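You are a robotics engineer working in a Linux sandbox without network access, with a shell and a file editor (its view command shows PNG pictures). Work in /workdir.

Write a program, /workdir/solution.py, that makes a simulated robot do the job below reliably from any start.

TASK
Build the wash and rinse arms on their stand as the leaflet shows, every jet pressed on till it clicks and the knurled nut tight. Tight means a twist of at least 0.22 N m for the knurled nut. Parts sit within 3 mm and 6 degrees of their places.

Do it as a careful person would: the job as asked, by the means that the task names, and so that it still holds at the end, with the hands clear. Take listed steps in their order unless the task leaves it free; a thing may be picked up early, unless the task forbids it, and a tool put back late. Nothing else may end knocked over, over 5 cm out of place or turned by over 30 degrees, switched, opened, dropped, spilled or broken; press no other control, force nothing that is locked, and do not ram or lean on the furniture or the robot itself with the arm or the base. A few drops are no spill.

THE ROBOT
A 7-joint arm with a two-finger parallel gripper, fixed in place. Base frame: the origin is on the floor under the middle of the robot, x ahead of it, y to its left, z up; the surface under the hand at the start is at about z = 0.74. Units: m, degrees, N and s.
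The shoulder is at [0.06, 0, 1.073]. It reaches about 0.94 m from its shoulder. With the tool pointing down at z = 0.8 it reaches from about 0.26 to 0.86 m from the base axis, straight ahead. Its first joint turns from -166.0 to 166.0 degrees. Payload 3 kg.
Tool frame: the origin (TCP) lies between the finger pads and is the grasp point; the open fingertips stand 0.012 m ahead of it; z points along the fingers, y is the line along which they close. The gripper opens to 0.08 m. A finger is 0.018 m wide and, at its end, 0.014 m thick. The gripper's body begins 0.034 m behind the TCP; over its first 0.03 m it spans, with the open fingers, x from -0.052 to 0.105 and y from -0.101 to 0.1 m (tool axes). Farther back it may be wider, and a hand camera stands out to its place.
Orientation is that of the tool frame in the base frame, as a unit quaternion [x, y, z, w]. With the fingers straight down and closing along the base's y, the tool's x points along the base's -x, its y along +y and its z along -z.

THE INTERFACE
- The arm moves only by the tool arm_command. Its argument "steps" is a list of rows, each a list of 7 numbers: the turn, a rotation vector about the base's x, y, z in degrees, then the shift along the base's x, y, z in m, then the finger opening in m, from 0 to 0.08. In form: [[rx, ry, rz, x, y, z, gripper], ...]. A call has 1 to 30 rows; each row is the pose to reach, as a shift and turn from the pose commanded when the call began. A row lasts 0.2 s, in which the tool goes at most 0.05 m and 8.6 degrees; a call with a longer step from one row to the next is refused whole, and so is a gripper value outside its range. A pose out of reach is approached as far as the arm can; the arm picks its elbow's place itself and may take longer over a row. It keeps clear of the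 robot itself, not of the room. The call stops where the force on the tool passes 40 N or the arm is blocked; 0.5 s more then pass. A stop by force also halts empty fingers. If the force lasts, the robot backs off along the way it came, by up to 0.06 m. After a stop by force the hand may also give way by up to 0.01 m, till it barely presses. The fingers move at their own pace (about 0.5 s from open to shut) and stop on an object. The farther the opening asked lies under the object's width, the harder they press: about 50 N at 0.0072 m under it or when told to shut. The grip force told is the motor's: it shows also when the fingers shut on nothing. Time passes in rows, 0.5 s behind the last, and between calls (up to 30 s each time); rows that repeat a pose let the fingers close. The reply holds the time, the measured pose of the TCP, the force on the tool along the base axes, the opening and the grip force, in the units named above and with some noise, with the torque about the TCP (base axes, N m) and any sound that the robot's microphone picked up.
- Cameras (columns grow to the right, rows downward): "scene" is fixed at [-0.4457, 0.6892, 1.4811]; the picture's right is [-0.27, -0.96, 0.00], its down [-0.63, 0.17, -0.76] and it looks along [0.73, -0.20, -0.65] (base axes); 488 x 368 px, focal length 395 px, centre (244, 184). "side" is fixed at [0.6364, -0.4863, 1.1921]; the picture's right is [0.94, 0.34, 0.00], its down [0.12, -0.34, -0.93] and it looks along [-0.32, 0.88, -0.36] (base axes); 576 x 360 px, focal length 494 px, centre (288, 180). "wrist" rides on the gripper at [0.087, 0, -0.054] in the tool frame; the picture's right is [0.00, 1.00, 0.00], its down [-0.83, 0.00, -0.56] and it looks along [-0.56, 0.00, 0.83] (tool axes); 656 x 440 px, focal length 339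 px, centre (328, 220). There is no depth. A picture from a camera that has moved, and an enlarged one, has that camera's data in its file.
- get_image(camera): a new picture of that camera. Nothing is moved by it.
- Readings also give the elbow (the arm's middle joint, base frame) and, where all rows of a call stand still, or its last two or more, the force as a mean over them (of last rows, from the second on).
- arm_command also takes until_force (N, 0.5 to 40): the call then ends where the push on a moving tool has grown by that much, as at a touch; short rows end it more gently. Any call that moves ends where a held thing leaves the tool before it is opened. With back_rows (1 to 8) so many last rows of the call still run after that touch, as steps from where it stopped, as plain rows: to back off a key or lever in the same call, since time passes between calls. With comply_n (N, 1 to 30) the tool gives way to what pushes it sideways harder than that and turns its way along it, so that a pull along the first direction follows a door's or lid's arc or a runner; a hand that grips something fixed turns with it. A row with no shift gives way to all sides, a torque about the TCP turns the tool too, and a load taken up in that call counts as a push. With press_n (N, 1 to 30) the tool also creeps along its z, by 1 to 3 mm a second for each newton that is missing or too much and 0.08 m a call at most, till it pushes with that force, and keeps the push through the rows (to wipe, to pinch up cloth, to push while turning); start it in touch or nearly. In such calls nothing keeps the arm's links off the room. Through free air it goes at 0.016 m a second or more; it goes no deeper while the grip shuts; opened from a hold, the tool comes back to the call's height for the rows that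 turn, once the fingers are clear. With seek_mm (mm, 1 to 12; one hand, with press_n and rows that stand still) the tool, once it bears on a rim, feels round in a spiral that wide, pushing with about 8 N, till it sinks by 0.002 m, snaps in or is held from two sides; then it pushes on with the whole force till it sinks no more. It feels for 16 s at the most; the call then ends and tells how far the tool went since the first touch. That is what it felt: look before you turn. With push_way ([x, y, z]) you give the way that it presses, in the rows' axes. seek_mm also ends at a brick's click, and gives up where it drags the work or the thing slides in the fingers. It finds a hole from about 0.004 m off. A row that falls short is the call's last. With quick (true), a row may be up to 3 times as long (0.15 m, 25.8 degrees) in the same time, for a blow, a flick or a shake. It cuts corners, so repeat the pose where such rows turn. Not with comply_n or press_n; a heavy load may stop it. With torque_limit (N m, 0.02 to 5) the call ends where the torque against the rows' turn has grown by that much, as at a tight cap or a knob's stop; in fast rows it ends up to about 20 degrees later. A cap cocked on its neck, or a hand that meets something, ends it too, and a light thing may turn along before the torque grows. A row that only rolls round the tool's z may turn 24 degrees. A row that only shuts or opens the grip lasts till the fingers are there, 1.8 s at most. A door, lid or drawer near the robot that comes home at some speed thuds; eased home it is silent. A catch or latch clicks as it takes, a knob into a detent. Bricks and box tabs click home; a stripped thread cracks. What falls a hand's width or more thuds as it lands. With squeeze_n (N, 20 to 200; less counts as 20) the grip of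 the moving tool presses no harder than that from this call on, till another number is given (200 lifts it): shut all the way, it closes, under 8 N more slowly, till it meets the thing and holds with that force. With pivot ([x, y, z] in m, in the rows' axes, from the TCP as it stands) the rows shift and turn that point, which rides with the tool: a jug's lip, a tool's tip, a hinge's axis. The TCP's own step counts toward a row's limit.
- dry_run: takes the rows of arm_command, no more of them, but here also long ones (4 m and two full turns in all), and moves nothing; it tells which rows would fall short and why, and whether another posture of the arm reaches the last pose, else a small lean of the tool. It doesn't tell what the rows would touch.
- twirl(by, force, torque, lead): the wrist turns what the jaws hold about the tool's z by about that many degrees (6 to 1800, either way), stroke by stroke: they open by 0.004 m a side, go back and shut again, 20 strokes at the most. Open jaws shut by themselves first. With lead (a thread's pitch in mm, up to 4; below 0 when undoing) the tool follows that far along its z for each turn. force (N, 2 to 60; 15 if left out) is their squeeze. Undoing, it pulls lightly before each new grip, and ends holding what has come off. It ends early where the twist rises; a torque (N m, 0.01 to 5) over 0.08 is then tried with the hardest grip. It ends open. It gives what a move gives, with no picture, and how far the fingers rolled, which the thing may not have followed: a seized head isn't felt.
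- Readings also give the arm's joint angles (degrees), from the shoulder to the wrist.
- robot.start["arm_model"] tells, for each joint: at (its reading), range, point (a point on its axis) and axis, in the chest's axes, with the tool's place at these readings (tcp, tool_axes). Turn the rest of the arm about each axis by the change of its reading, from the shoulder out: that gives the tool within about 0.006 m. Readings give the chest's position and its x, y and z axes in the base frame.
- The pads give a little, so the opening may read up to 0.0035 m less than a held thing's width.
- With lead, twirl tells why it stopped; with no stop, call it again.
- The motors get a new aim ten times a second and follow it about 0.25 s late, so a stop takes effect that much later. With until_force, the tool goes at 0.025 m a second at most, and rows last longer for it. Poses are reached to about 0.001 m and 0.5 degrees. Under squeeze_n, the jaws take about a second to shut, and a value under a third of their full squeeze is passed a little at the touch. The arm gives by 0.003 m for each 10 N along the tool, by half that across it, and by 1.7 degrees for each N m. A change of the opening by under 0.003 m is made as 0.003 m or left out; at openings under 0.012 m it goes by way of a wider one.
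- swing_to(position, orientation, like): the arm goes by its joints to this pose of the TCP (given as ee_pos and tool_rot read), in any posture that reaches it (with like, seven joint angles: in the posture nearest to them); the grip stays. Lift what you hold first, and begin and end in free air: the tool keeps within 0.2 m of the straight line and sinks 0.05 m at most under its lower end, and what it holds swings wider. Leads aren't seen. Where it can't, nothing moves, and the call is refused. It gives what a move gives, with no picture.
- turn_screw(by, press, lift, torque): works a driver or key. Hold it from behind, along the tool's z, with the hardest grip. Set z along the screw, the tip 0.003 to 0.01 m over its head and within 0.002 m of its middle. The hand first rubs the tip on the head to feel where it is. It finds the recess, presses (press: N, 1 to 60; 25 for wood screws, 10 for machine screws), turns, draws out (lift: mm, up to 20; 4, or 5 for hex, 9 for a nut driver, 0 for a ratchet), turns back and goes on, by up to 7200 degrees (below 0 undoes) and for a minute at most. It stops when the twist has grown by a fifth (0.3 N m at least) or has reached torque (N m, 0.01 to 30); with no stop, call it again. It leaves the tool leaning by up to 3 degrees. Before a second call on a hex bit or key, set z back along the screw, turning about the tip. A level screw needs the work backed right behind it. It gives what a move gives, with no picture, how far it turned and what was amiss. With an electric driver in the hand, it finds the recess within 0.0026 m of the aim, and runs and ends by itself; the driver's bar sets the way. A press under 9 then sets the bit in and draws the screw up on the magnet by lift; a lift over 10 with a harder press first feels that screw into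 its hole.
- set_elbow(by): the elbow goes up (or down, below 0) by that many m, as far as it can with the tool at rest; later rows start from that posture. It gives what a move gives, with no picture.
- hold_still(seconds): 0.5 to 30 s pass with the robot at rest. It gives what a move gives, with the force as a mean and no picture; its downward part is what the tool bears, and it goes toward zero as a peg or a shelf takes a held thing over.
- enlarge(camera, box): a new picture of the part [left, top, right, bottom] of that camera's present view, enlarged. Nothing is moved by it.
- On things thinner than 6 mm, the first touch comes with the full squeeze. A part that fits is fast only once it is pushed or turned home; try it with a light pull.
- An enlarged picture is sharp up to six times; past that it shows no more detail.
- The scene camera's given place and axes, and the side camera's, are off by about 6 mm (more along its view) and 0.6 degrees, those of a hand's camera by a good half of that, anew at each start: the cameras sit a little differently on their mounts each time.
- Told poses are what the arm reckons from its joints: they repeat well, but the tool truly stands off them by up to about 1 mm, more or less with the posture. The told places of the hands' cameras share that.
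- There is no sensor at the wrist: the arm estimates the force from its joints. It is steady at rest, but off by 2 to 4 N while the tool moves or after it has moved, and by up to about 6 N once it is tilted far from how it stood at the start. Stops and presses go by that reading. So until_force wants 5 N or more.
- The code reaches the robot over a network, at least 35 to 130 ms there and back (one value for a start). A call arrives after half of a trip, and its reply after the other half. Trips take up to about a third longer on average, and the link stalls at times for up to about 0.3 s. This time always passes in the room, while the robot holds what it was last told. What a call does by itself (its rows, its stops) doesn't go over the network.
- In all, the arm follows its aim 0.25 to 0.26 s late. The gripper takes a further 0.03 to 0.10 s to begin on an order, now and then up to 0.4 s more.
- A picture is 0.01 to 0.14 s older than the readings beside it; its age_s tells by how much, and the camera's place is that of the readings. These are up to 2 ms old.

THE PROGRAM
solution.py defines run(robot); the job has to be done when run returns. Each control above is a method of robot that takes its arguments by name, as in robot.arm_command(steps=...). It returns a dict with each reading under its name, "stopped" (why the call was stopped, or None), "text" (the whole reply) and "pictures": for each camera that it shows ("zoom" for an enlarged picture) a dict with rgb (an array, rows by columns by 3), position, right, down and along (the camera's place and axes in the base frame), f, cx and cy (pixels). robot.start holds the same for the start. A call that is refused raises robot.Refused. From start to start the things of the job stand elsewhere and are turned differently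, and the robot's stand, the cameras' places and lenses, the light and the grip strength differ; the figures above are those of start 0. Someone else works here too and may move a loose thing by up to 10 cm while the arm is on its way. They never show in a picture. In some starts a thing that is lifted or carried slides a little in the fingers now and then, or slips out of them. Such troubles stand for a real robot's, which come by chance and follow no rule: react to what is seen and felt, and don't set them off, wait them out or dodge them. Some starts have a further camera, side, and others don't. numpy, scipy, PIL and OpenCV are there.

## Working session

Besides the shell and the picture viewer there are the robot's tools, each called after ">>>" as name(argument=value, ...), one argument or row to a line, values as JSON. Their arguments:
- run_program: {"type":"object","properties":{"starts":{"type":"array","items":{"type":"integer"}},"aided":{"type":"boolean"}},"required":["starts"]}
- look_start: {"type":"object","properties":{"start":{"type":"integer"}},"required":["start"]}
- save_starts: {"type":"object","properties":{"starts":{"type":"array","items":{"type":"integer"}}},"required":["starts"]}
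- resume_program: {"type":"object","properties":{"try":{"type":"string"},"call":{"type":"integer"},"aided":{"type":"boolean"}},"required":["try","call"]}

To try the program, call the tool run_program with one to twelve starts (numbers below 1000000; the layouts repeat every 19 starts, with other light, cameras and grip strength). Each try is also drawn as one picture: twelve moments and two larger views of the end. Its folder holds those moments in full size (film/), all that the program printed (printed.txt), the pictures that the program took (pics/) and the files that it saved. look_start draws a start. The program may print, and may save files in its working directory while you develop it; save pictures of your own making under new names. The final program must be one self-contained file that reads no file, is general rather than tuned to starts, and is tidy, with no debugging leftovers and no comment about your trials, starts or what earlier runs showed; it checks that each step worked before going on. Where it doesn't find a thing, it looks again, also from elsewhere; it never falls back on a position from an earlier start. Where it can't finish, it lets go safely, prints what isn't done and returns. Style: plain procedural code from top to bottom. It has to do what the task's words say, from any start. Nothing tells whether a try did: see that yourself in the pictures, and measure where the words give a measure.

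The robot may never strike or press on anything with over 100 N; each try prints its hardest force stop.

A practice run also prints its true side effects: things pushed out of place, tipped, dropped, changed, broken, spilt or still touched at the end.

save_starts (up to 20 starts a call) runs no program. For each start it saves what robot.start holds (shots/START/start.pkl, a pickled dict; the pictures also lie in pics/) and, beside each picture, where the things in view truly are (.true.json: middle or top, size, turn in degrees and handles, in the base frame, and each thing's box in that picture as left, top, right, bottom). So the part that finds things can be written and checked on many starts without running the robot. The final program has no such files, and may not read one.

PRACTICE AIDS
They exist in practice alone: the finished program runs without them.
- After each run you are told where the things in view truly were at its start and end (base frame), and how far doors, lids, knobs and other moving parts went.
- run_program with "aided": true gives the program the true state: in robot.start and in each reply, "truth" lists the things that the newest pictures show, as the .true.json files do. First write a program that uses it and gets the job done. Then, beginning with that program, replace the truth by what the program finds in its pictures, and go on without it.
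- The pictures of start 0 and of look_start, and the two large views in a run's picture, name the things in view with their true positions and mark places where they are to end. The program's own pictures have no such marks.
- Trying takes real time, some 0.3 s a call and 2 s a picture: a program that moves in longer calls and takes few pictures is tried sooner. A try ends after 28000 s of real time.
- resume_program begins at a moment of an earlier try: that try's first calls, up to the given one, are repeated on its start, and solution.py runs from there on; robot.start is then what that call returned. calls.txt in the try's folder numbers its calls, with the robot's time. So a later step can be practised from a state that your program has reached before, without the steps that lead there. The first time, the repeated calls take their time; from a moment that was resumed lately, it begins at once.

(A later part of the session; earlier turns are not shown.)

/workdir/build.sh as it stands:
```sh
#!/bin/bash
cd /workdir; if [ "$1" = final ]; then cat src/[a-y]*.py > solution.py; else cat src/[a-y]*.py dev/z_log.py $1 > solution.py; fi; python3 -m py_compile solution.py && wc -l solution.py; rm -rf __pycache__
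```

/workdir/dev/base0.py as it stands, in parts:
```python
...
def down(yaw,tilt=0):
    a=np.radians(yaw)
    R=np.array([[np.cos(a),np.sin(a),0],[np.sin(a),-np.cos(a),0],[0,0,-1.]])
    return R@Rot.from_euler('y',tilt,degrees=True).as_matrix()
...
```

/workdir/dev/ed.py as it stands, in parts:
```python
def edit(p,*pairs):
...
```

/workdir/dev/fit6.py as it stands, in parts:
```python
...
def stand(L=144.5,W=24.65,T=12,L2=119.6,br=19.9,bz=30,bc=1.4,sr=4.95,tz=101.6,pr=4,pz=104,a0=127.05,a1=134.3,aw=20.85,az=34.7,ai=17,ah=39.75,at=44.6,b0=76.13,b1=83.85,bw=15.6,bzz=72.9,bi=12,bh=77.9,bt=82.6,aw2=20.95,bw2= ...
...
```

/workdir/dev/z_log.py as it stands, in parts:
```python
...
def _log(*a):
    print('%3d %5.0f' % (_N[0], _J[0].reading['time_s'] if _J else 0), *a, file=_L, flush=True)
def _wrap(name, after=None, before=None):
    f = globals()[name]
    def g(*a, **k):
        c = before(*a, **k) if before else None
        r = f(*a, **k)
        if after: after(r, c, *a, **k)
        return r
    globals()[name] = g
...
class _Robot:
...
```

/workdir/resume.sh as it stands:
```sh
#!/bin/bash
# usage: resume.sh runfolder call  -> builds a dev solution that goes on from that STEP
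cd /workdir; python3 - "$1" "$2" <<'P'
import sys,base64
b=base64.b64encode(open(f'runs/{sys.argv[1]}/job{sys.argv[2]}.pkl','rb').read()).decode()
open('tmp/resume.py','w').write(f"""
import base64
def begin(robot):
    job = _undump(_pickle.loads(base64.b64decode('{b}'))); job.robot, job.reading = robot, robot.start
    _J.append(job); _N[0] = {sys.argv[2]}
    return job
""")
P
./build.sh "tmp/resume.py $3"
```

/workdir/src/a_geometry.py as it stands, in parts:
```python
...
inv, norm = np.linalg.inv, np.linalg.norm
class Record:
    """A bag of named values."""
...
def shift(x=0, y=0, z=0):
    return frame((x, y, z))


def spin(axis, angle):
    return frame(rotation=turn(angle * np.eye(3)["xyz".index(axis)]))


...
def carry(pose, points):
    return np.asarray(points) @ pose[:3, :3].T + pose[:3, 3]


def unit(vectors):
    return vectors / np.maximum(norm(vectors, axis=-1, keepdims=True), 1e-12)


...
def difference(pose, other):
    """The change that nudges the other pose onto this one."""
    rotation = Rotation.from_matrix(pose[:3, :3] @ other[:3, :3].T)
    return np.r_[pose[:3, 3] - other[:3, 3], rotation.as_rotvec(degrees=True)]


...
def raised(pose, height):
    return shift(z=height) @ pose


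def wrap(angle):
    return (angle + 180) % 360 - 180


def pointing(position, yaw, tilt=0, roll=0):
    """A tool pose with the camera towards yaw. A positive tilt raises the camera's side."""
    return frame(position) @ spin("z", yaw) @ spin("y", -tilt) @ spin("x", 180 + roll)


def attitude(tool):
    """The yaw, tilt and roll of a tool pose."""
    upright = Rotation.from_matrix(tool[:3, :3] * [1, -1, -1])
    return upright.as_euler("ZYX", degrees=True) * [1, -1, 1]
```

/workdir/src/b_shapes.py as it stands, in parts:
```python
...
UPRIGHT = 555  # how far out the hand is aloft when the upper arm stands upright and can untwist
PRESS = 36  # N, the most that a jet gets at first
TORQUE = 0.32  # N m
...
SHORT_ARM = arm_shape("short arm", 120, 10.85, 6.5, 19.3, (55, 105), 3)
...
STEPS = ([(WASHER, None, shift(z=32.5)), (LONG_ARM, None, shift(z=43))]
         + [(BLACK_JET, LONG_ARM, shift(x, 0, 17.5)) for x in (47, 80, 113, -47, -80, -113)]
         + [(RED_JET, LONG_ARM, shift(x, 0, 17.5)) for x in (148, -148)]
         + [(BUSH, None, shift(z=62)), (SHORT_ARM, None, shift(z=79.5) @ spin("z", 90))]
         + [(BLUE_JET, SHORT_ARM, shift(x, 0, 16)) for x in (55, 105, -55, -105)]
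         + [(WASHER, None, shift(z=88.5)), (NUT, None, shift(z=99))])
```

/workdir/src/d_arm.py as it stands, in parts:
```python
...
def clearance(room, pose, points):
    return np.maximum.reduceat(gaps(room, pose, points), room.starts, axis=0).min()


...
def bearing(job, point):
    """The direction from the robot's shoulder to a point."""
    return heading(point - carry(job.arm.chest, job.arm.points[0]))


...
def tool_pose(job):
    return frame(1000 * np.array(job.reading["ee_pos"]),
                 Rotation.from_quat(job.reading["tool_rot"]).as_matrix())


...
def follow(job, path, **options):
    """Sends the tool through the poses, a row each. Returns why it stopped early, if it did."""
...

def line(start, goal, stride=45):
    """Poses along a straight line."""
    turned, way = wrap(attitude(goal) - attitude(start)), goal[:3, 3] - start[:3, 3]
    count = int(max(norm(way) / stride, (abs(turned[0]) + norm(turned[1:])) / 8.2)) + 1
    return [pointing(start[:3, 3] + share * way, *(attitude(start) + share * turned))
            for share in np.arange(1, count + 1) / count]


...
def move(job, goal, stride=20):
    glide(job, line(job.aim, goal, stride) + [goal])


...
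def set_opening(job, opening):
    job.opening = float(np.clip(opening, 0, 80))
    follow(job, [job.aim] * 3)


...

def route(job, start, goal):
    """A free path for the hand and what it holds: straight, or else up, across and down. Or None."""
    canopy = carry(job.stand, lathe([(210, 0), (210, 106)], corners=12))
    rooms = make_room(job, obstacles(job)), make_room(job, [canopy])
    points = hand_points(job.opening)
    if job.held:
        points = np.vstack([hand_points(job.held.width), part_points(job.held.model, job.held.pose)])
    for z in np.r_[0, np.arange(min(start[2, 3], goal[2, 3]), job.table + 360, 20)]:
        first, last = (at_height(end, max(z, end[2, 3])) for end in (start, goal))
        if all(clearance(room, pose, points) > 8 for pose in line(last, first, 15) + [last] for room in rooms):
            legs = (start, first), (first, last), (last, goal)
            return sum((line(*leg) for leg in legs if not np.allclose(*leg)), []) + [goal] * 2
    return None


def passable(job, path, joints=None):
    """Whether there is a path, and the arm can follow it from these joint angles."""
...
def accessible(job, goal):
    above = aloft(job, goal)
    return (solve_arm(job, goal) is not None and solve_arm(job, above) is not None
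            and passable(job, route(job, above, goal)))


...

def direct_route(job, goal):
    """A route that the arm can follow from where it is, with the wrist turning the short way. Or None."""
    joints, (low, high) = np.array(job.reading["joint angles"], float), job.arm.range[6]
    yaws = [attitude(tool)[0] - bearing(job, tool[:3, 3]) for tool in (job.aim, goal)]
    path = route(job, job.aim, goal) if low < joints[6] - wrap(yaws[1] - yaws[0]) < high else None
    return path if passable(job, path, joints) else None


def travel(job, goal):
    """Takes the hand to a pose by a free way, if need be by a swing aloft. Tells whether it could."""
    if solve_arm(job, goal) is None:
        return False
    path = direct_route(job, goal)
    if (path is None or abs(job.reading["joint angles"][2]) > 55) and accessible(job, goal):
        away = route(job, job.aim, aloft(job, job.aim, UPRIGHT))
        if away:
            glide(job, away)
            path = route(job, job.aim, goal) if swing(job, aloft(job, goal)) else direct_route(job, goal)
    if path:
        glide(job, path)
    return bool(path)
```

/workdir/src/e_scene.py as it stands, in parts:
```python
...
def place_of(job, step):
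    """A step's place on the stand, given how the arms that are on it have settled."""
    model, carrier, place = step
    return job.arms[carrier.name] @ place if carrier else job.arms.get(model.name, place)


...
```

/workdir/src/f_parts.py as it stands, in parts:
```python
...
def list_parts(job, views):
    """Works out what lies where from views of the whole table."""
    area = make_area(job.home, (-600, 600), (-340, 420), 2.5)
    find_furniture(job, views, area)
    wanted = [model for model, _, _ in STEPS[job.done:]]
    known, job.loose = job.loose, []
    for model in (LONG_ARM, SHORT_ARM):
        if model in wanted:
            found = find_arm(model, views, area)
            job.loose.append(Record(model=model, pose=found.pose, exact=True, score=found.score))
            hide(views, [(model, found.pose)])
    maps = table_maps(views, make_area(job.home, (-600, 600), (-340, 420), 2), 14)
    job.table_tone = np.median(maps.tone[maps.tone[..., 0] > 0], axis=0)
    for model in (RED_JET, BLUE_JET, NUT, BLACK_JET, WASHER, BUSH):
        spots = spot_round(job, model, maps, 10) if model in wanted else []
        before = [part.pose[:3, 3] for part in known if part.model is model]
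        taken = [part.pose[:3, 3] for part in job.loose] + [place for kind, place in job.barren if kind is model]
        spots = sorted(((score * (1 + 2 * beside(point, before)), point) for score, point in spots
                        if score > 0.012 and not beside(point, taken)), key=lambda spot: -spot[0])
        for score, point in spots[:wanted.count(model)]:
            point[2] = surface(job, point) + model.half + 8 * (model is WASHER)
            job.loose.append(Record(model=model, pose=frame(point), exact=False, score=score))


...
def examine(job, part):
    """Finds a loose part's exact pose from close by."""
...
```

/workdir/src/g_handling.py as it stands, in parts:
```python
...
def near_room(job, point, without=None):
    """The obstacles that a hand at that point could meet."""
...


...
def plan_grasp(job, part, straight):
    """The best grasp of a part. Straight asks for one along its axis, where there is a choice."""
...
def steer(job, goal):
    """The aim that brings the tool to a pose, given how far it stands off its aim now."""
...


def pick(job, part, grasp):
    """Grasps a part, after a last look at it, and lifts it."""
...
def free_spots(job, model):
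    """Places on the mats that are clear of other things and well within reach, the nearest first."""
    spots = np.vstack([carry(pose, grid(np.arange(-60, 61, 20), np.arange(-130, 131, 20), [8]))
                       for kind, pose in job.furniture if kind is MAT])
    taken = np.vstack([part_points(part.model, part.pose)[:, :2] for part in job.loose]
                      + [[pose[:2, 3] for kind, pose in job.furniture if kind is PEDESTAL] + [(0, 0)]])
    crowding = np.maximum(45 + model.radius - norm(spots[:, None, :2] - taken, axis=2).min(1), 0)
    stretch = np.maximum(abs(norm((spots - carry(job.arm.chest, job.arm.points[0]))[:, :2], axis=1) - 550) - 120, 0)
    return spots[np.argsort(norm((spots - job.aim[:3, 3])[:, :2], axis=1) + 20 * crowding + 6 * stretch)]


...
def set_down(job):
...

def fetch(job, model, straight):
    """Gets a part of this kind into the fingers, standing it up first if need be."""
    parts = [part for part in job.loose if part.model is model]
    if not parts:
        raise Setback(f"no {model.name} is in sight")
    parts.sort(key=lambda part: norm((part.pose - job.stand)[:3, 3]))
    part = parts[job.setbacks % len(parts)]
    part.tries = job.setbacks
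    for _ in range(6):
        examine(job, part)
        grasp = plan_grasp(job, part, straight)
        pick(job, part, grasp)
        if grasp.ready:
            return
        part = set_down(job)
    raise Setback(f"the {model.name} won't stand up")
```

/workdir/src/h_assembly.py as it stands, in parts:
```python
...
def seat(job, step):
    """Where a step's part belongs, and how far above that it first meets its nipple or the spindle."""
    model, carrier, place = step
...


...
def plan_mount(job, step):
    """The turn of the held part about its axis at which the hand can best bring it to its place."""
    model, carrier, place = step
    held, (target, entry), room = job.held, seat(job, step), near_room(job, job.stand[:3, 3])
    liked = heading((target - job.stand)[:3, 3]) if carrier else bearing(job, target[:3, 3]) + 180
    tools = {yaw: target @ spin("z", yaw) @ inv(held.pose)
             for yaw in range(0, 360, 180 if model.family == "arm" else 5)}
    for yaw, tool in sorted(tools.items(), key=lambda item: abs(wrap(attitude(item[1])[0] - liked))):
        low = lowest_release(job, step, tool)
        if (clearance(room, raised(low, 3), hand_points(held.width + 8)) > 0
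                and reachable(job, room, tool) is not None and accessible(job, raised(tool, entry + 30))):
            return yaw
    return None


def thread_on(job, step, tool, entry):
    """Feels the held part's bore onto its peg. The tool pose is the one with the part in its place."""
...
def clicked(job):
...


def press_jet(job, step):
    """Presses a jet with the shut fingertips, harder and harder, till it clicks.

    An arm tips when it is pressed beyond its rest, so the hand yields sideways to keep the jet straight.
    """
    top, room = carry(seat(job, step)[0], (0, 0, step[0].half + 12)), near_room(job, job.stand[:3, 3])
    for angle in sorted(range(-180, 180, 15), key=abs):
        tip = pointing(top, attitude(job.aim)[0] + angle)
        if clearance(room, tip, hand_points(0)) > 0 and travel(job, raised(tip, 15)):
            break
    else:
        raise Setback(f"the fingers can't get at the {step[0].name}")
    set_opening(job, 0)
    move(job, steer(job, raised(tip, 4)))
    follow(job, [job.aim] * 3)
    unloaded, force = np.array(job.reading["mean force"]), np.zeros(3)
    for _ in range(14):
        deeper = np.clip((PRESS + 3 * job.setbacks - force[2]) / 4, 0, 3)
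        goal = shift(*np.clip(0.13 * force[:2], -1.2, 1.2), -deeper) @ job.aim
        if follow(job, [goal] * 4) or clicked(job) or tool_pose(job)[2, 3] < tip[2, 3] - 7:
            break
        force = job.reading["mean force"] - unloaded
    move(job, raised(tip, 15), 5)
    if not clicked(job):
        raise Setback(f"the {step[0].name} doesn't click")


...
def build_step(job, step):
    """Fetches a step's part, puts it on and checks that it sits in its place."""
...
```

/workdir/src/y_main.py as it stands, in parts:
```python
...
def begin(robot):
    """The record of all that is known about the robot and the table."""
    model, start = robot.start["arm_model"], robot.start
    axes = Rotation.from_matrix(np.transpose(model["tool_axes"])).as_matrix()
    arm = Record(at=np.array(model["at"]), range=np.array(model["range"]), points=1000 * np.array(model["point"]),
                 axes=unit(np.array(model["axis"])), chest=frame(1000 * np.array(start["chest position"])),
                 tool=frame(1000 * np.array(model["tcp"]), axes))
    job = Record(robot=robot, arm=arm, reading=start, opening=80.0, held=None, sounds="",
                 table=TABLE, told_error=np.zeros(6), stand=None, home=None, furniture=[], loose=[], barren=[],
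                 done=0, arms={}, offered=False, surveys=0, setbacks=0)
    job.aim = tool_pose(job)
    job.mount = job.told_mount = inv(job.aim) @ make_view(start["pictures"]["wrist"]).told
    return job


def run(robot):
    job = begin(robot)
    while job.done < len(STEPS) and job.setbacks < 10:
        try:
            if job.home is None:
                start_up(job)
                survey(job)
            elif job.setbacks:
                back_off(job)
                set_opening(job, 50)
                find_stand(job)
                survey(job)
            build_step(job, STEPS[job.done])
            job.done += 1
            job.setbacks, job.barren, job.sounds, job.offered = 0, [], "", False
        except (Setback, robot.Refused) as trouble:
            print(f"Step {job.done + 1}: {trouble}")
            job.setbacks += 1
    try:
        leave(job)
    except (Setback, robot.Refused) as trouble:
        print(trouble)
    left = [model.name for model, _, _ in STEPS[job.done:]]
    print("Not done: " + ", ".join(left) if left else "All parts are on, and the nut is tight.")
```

```bash
cd /workdir && cat > dev/x30.py <<'P'
MODE=0
def run(robot):
    job=begin(_Robot(robot)); step=STEPS[job.done]; job.aim=tool_pose(job); job.opening=1000*job.reading['width']; job.sounds=''
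    top, room = carry(seat(job, step)[0], (0, 0, step[0].half + 12)), near_room(job, job.stand[:3, 3])
    tip = pointing(top, attitude(job.aim)[0]); travel(job, raised(tip, 15))
    set_opening(job, 0)
    move(job, steer(job, raised(tip, 4)))
    follow(job, [job.aim] * 3)
    unloaded, force = np.array(job.reading["mean force"]), np.zeros(3)
    R=job.stand[:3,:3].T; outward=unit((top-job.stand[:3,3])*[1,1,0]); base=job.aim
    for k in range(14):
        deeper = np.clip((PRESS - force[2]) / 4, 0, 3)
        side = np.clip(0.13 * force[:2], -1.2, 1.2) if MODE==0 else np.zeros(2)
        if MODE>=2 and k<2: side=side+outward[:2]*MODE
        goal = shift(*side, -deeper) @ job.aim
        st=follow(job, [goal] * 4)
        force = job.reading.get("mean force",job.reading['wrist_force']) - unloaded
        tq=np.array(job.reading['wrist_torque']); tp=tool_pose(job)
        r=robot.get_image(camera='wrist'); T=r.get('truth') or []
        T=T['things'] if isinstance(T,dict) else T
        near=[t for t in T if 'short' in t['name'] or 'blue' in t['name'] and norm(1000*np.array(t['centre'][:2])-top[:2])<15]
        print(k,'aim',R@(job.aim-tip)[:3,3],'tool',R@(tp-tip)[:3,3],'F',R@force,'tq',(R@tq*10),[(t['name'][:2],t['tilt'],round(t['centre'][2]*1000)) for t in near],clicked(job))
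        if st or clicked(job): break
    move(job, raised(tip, 15), 5)
P
./resume.sh 023_start0 738 dev/x30.py
```

```text
1699 solution.py
```

>>> resume_program(
  try="023_start0",
  call=782,
  aided=true,
)

```text
start 0: the program ran to its end; ended at 1136 s after 23 calls; force stops 0; side effects: none; picture: runs/024_start0/film.png
truly, at the start (base frame, m): spray arm stand middle [0.333, 0.476, 0.792], turned -48.0 degrees; thrust washer middle [0.261, 0.728, 0.758], turned -45.0 degrees; long wash arm middle [0.066, 0.726, 0.76], turned -133.0 degrees; spacer bush middle [0.518, 0.387, 0.759], turned -73.0 degrees; short rinse arm middle [0.685, 0.263, 0.758], turned -160.0 degrees; thrust washer middle [0.587, 0.403, 0.758], turned -45.0 degrees; black wash jet middle [0.054, 0.628, 0.757], turned -33.0 degrees; black wash jet middle [0.049, 0.537, 0.757], turned 19.0 degrees; black wash jet middle [-0.011, 0.569, 0.749], turned -14.0 degrees; black wash jet middle [0.112, 0.57, 0.757], turned 57.0 degrees; black wash jet middle [0.175, 0.548, 0.749], turned -75.0 degrees; black wash jet middle [0.219, 0.611, 0.749], turned 45.0 degrees; red drive jet middle [0.223, 0.776, 0.757], turned -160.0 degrees; red drive jet middle [0.152, 0.715, 0.757], turned 7.0 degrees; blue rinse jet middle [0.469, 0.33, 0.756], turned 45.0 degrees; blue rinse jet middle [0.48, 0.367, 0.748], turned 22.0 degrees
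truly, at the end (base frame, m): spray arm stand middle [0.333, 0.476, 0.792], turned -48.0 degrees; thrust washer middle [0.261, 0.728, 0.758], turned -45.0 degrees; long wash arm middle [0.333, 0.477, 0.787], turned 132.0 degrees; spacer bush middle [0.333, 0.476, 0.802], turned -74.0 degrees; short rinse arm middle [0.333, 0.476, 0.823], turned -138.0 degrees; thrust washer middle [0.333, 0.476, 0.772], turned -69.0 degrees; black wash jet middle [0.279, 0.536, 0.801], turned 132.0 degrees; black wash jet middle [0.301, 0.511, 0.801], turned -162.0 degrees; black wash jet middle [0.257, 0.56, 0.801], turned 86.0 degrees; black wash jet middle [0.409, 0.393, 0.801], turned 43.0 degrees; black wash jet middle [0.365, 0.442, 0.801], turned -13.0 degrees; black wash jet middle [0.387, 0.417, 0.801], turned 20.0 degrees; red drive jet middle [0.234, 0.586, 0.801], turned 22.0 degrees; red drive jet middle [0.433, 0.367, 0.801], turned -9.0 degrees; blue rinse jet middle [0.41, 0.546, 0.836], turned 103.0 degrees; blue rinse jet middle [0.373, 0.512, 0.836], turned -11.0 degrees
0 aim [-0.1 -0.1  0.7] tool [ 0.5 -0.1  1.3] F [-0.1 -0.6  0.3] tq [ 0.2 -0.4 -0.1] [('sh', 0, 823)] False
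1 aim [-0.1 -0.2 -2.3] tool [0.3 0.1 1.1] F [ 0.2 -2.3  7.1] tq [-0.1 -0.6 -0.2] [('sh', 0, 823)] False
2 aim [-0.1 -0.5 -5.3] tool [-0.4 -0.4 -0.4] F [ 0.2 -4.4 11.7] tq [-0.6 -1.1 -0.2] [('sh', 3, 828)] False
3 aim [-0.1 -1.  -8.3] tool [-0.4 -1.5 -2.2] F [-0.1 -6.9 13.7] tq [ 0.6 -1.4  0.3] [('sh', 7, 834)] False
4 aim [ -0.1  -1.9 -11.3] tool [-0.6 -1.8 -2.6] F [ 0.2 -6.6 19.1] tq [ 0.8 -1.4  0.4] [('sh', 9, 836)] False
5 aim [ -0.1  -2.8 -14.3] tool [-0.9 -1.8 -3.1] F [ 1.3 -9.1 27.3] tq [ 0.6 -1.3 -0. ] [('sh', 9, 837)] False
6 aim [  0.1  -4.  -16.5] tool [-0.8 -2.3 -3.4] F [ 0.9 -8.9 32.3] tq [ 1.3 -1.   0.5] [('sh', 9, 837)] False
7 aim [  0.2  -5.1 -17.4] tool [-1.  -2.6 -2.9] F [ 1.6 -6.1 33.7] tq [ 1.3 -1.2  0.6] [('sh', 9, 837)] False
8 aim [  0.4  -5.9 -18. ] tool [-0.7 -3.5 -3.5] F [ 0.7 -4.7 32.7] tq [ 0.6 -1.5 -0.4] [('sh', 10, 837)] True
```

```bash
cd /workdir && python3 - <<'P'
s=open('dev/x30.py').read()
s=s.replace("MODE=0\n","MODE=2.7\n").replace("if MODE==0 else np.zeros(2)","").replace("k<2:","k in (1,2):")
open('dev/x30.py','w').write(s)
P
./resume.sh 023_start0 738 dev/x30.py
```

```text
1699 solution.py
```

>>> resume_program(
  try="023_start0",
  call=782,
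  aided=true,
)

```text
start 0: the program ran to its end; ended at 1130 s after 15 calls; force stops 0; side effects: none; picture: runs/025_start0/film.png
truly, at the start (base frame, m): spray arm stand middle [0.333, 0.476, 0.792], turned -48.0 degrees; thrust washer middle [0.261, 0.728, 0.758], turned -45.0 degrees; long wash arm middle [0.066, 0.726, 0.76], turned -133.0 degrees; spacer bush middle [0.518, 0.387, 0.759], turned -73.0 degrees; short rinse arm middle [0.685, 0.263, 0.758], turned -160.0 degrees; thrust washer middle [0.587, 0.403, 0.758], turned -45.0 degrees; black wash jet middle [0.054, 0.628, 0.757], turned -33.0 degrees; black wash jet middle [0.049, 0.537, 0.757], turned 19.0 degrees; black wash jet middle [-0.011, 0.569, 0.749], turned -14.0 degrees; black wash jet middle [0.112, 0.57, 0.757], turned 57.0 degrees; black wash jet middle [0.175, 0.548, 0.749], turned -75.0 degrees; black wash jet middle [0.219, 0.611, 0.749], turned 45.0 degrees; red drive jet middle [0.223, 0.776, 0.757], turned -160.0 degrees; red drive jet middle [0.152, 0.715, 0.757], turned 7.0 degrees; blue rinse jet middle [0.469, 0.33, 0.756], turned 45.0 degrees; blue rinse jet middle [0.48, 0.367, 0.748], turned 22.0 degrees
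truly, at the end (base frame, m): spray arm stand middle [0.333, 0.476, 0.792], turned -48.0 degrees; thrust washer middle [0.261, 0.728, 0.758], turned -45.0 degrees; long wash arm middle [0.333, 0.477, 0.787], turned 132.0 degrees; spacer bush middle [0.333, 0.476, 0.802], turned -74.0 degrees; short rinse arm middle [0.333, 0.475, 0.823], turned -138.0 degrees; black wash jet middle [0.279, 0.536, 0.801], turned 132.0 degrees; black wash jet middle [0.301, 0.511, 0.801], turned -162.0 degrees; black wash jet middle [0.257, 0.56, 0.801], turned 86.0 degrees; black wash jet middle [0.409, 0.393, 0.801], turned 43.0 degrees; black wash jet middle [0.365, 0.442, 0.801], turned -13.0 degrees; black wash jet middle [0.387, 0.417, 0.801], turned 20.0 degrees; red drive jet middle [0.234, 0.586, 0.801], turned 22.0 degrees; red drive jet middle [0.433, 0.367, 0.801], turned -9.0 degrees; blue rinse jet middle [0.411, 0.546, 0.836], turned 103.0 degrees; blue rinse jet middle [0.373, 0.512, 0.836], turned -11.0 degrees; blue rinse jet middle [0.255, 0.405, 0.836], turned -8.0 degrees
0 aim [0.  0.1 0.6] tool [ 0.1 -0.3  1.3] F [ 0.1 -0.8  0.6] tq [ 1.2  0.6 -0.6] [('sh', 0, 823), ('bl', 0, 837)] False
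1 aim [ 0.1 -2.7 -2.4] tool [-0.3 -1.4  1.1] F [ 0.1 -0.1  5.1] tq [ 1.1 -0.6 -0.8] [('sh', 1, 825), ('bl', 1, 836)] False
2 aim [ 0.1 -5.4 -5.4] tool [-0.  -4.1 -0.8] F [-0.1  0.1  8.8] tq [ 0.9 -0.5 -0.8] [('sh', 5, 831), ('bl', 5, 834)] False
3 aim [ 0.1 -5.4 -8.4] tool [-0.7 -3.4 -1.4] F [ 1.  -1.2 14.7] tq [ 2.5 -1.2 -0.7] [('sh', 6, 832), ('bl', 3, 834)] False
4 aim [  0.2  -5.6 -11.4] tool [-0.2 -3.7 -2.4] F [-0.2 -2.5 18.5] tq [ 3.4 -1.5 -1.1] [('sh', 6, 833), ('bl', 5, 833)] True
```

```bash
cd /workdir && cat > dev/x31.py <<'P'
def run(robot):
    job=begin(_Robot(robot)); job.aim=tool_pose(job); job.opening=50
    J=lambda t: print(t,np.round(job.reading['joint angles']),job.reading['elbow'],job.reading['stopped'], '%.1f'%job.reading['time_s'])
    J('start')
    def go(x,y,z,yaw=None,tilt=0):
        p=carry(job.stand,(x,y,z)); g=pointing(p,bearing(job,p)+180+(yaw or 0),tilt)
        path=direct_route(job,g)
        if path is None: print('no route'); return
        follow(job,path); J('at %s'%((x,y,z,yaw),))
    for x,y in ((-400,-30),(0,0),(400,-100),(0,0),(-290,150),(0,0),(170,-170)):
        go(x,y,140,-60); go(x,y,140,60); go(x,y,70 if x else 140,0)
        if x:
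            a=tool_pose(job); job.reading=robot.set_elbow(by=0.3); J('   elbow'); print('   ',difference(tool_pose(job),a))
P
./resume.sh 023_start7 43 dev/x31.py
```

```text
1688 solution.py
```

>>> resume_program(
  try="023_start7",
  call=43,
)

```text
start 7: the program ran to its end; ended at 118 s after 22 calls; force stops 0; side effects: none; picture: runs/026_start7/film.png
truly, at the start (base frame, m): spray arm stand middle [0.516, -0.375, 0.792], turned -135.0 degrees; thrust washer middle [0.764, -0.297, 0.758], turned -135.0 degrees; long wash arm middle [0.762, -0.122, 0.76], turned -45.0 degrees; spacer bush middle [0.557, -0.561, 0.751], turned -63.0 degrees; short rinse arm middle [0.158, -0.587, 0.757], turned -69.0 degrees; thrust washer middle [0.438, -0.622, 0.758], turned -135.0 degrees; black wash jet middle [0.779, -0.07, 0.749], turned -18.0 degrees; black wash jet middle [0.603, -0.108, 0.757], turned 159.0 degrees; black wash jet middle [0.629, -0.262, 0.749], turned 87.0 degrees; black wash jet middle [0.637, -0.091, 0.757], turned -35.0 degrees; black wash jet middle [0.585, -0.19, 0.749], turned -155.0 degrees; black wash jet middle [0.543, -0.171, 0.749], turned -170.0 degrees; red drive jet middle [0.865, -0.355, 0.749], turned -139.0 degrees; red drive jet middle [0.828, -0.281, 0.757], turned 48.0 degrees; blue rinse jet middle [0.277, -0.374, 0.748], turned 44.0 degrees; blue rinse jet middle [0.28, -0.514, 0.756], turned -166.0 degrees
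truly, at the end (base frame, m): spray arm stand middle [0.516, -0.375, 0.792], turned -135.0 degrees; thrust washer middle [0.764, -0.297, 0.758], turned -135.0 degrees; long wash arm middle [0.762, -0.122, 0.76], turned -45.0 degrees; spacer bush middle [0.557, -0.561, 0.751], turned -63.0 degrees; short rinse arm middle [0.158, -0.587, 0.757], turned -69.0 degrees; thrust washer middle [0.438, -0.622, 0.758], turned -135.0 degrees; black wash jet middle [0.779, -0.07, 0.749], turned -18.0 degrees; black wash jet middle [0.603, -0.108, 0.757], turned 159.0 degrees; black wash jet middle [0.629, -0.262, 0.749], turned 87.0 degrees; black wash jet middle [0.637, -0.091, 0.757], turned -35.0 degrees; black wash jet middle [0.585, -0.19, 0.749], turned -155.0 degrees; black wash jet middle [0.543, -0.171, 0.749], turned -170.0 degrees; red drive jet middle [0.865, -0.355, 0.749], turned -139.0 degrees; red drive jet middle [0.828, -0.281, 0.757], turned 48.0 degrees; blue rinse jet middle [0.277, -0.374, 0.748], turned 44.0 degrees; blue rinse jet middle [0.28, -0.514, 0.756], turned -166.0 degrees
start [-52.  10. -25. 108.  -2.  68. -51.] [0.1109, -0.1213, 1.3721] None 50.6
at (-400, -30, 140, -60) [-7. 43.  2. 83. -1. 54. 61.] [0.3339, -0.0311, 1.248] None 55.4
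at (-400, -30, 140, 60) [-23.  46.  23.  82. -20.  56. -50.] [0.329, -0.0809, 1.239] None 59.5
at (-400, -30, 70, 0) [-14.  51.  11.  82. -10.  49.   6.] [0.351, -0.057, 1.2109] None 62.2
   elbow [-14.  51.  11.  82. -10.  49.   5.] [0.351, -0.057, 1.2109] None 63.1
    [0.  0.  0.2 0.  0.  0. ]
at (0, 0, 140, -60) [-29.  23. -11. 119.   7.  39.  56.] [0.2249, -0.108, 1.333] None 67.1
at (0, 0, 140, 60) [-49.  23.  10. 118.  -6.  40. -56.] [0.2001, -0.1409, 1.332] None 71.2
at (0, 0, 140, 0) [-39.  23.  -0. 118.   0.  39.  -0.] [0.2131, -0.1251, 1.3329] None 73.9
at (400, -100, 140, -60) [-56.  25. -25. 117.  16.  41.  49.] [0.146, -0.1871, 1.3271] None 77.6
at (400, -100, 140, 60) [-74.  23.  -6. 117.   4.  40. -63.] [0.1068, -0.1951, 1.331] None 81.7
at (400, -100, 70, 0) [-66.  32. -14. 116.  14.  33. -10.] [0.138, -0.2241, 1.297] None 84.4
   elbow [-66.  32. -14. 116.  14.  33. -10.] [0.138, -0.2241, 1.297] None 85.3
    [ 0.   0.   0.  -0.  -0.   0.2]
at (0, 0, 140, -60) [-29.  23. -10. 119.   6.  39.  56.] [0.2251, -0.109, 1.333] None 88.9
at (0, 0, 140, 60) [-47.  23.   8. 118.  -5.  39. -56.] [0.203, -0.138, 1.3331] None 93.0
at (0, 0, 140, 0) [-39.  22.  -0. 118.   1.  39.  -0.] [0.2129, -0.1249, 1.333] None 95.7
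no route
no route
no route
   elbow [-39.  22.  -0. 118.   1.  39.  -0.] [0.2129, -0.1249, 1.333] None 96.9
    [0. 0. 0. 0. 0. 0.]
at (0, 0, 140, -60) [-29.  23. -11. 118.   7.  39.  55.] [0.2259, -0.1079, 1.333] None 99.6
at (0, 0, 140, 60) [-48.  23.   9. 118.  -6.  40. -56.] [0.2008, -0.1389, 1.3321] None 103.7
at (0, 0, 140, 0) [-38.  22.  -1. 118.   1.  39.  -1.] [0.213, -0.124, 1.3339] None 106.4
at (170, -170, 140, -60) [-40.   2. -20. 150.   2.  28.  59.] [0.108, -0.077, 1.3871] None 109.5
at (170, -170, 140, 60) [-42.   2. -18. 150.   1.  29. -61.] [0.108, -0.077, 1.3871] None 113.6
at (170, -170, 70, 0) [-45.  14. -13. 150.  11.  17.  -8.] [0.1571, -0.1218, 1.3598] None 116.7
   elbow [-45.  14. -13. 150.  11.  17.  -8.] [0.1571, -0.1218, 1.3598] None 117.7
    [0.  0.  0.1 0.  0.  0. ]
```

```bash
cd /workdir && cat > tmp/e1.py <<'P'
import sys; sys.path.insert(0,'dev')
from ed import edit
edit('src/d_arm.py',
(('def line(start, goal, stride=45):','    count = int('),'''def line(start, goal, stride=45, winding=0):
    """Poses along a straight line. The winding adds whole turns to the shortest change of yaw."""
    turned, way = wrap(attitude(goal) - attitude(start)) + (360 * winding, 0, 0), goal[:3, 3] - start[:3, 3]
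'''),
(('def route(job, start, goal):','    canopy'),'''def route(job, start, goal, winding=0):
    """A free path for the hand and what it holds: straight, or else up, across and down. Or None."""
'''),
(('        if all(clearance(room, pose, points) > 8','    return None\n\n\ndef passable'),'''        across = line(last, first, 15, -winding) + [last]
        if all(clearance(room, pose, points) > 8 for pose in across for room in rooms):
            legs = (start, first, 45, 0), (first, last, 45, winding), (last, goal, 45, 0)
            return sum((line(*leg) for leg in legs if leg[3] or not np.allclose(*leg[:2])), []) + [goal] * 2
'''),
(('def direct_route(job, goal):','def travel'),'''def direct_route(job, goal):
    """A route that the arm can follow from where it is, with the wrist within its range. Or None."""
    joints, (low, high) = np.array(job.reading["joint angles"], float), job.arm.range[6]
    turned = wrap(attitude(goal)[0] - attitude(job.aim)[0])
    wrist = joints[6] - turned + wrap(bearing(job, goal[:3, 3]) - bearing(job, job.aim[:3, 3]))
    winding = round((wrist - (low + high) / 2) / 360)
    path = route(job, job.aim, goal, winding)
    return path if passable(job, path, joints) else None


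'''),
('''    if (path is None or abs(job.reading["joint angles"][2]) > 55) and accessible(job, goal):''',
'''    twisted = abs(job.reading["joint angles"][2]) > (75 if job.held else 55)
    if (path is None or twisted) and accessible(job, goal):'''),
)
edit('src/g_handling.py',
('''    return spots[np.argsort(norm((spots - job.aim[:3, 3])[:, :2], axis=1) + 20 * crowding + 6 * stretch)]''',
'''    cramp = np.maximum(ELBOW_ROOM - norm((spots - job.stand[:3, 3])[:, :2], axis=1), 0)
    return spots[np.argsort(norm((spots - job.aim[:3, 3])[:, :2], axis=1) + 20 * crowding + 6 * (stretch + cramp))]'''),
('''def fetch(job, model, straight):''','''def graspable(job, part):
    try:
        return bool(plan_grasp(job, part, False))
    except Setback:
        return False


def clear_way(job):
    """Moves those parts to a mat that the fingers couldn't get at any more when their turn comes."""
    for part in list(job.loose):
        if part.model.family != "arm" and norm((part.pose - job.stand)[:2, 3]) < ELBOW_ROOM:
            examine(job, part)
            turn_comes = max(k for k, step in enumerate(STEPS) if step[0] is part.model)
            if not graspable(Record(**{**vars(job), "done": turn_comes}), part) and graspable(job, part):
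                pick(job, part, plan_grasp(job, part, False))
                set_down(job)


def fetch(job, model, straight):'''),
)
edit('src/b_shapes.py',
('''PRESS = 36''','''ELBOW_ROOM = 255  # within this distance of the spindle the built arms may be in the hand's way
PRESS = 36'''))
edit('src/e_scene.py',
('''job.arms[carrier.name] @ place if carrier else job.arms.get(model.name, place)''','''job.arms[carrier.name] @ place if carrier else job.arms.get(model.name, place)'''))
edit('src/f_parts.py',
('exact=True, score=found.score))','exact=True, tries=0, score=found.score))'),
('exact=False, score=score))','exact=False, tries=0, score=score))'))
edit('src/y_main.py',
('''done=0, arms={}, offered=False, surveys=0, setbacks=0)''','''done=0, offered=False, surveys=0, setbacks=0,
                 arms={model.name: place for model, _, place in STEPS if model.family == "arm"})'''),
('''            build_step(job, STEPS[job.done])''','''            if job.done == 0 and job.setbacks < 4:
                clear_way(job)
            build_step(job, STEPS[job.done])'''))
edit('src/h_assembly.py',
('''    An arm tips when it is pressed beyond its rest, so the hand yields sideways to keep the jet straight.
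''','''    To keep the jet straight the hand yields sideways, makes up for the way in which the robot's arm
    gives, and follows the short arm, which tips when it is pressed beyond its rest.
'''),
(('    for _ in range(14):\n        deeper','        if follow(job, [goal] * 4)'),'''    giving = spin("z", bearing(job, top))[:2, 0]
    tipping = unit((top - job.stand[:3, 3])[:2]) * (step[1] is SHORT_ARM and abs(step[2][0, 3]) > 84)
    for stage in range(14):
        deeper = np.clip((PRESS + 3 * job.setbacks - force[2]) / 4, 0, 3)
        aside = np.clip(0.13 * force[:2], -1.2, 1.2) - 0.15 * deeper * giving + 2.1 * (stage in (1, 2)) * tipping
        goal = shift(*aside, -deeper) @ job.aim
'''))
P
python3 tmp/e1.py && cat >> dev/z_log.py <<'P'
_wrap('graspable', lambda r, c, job, part: _log('  graspable', r, job.done, part.model.name))
P
./build.sh
```

```text
1701 solution.py
```

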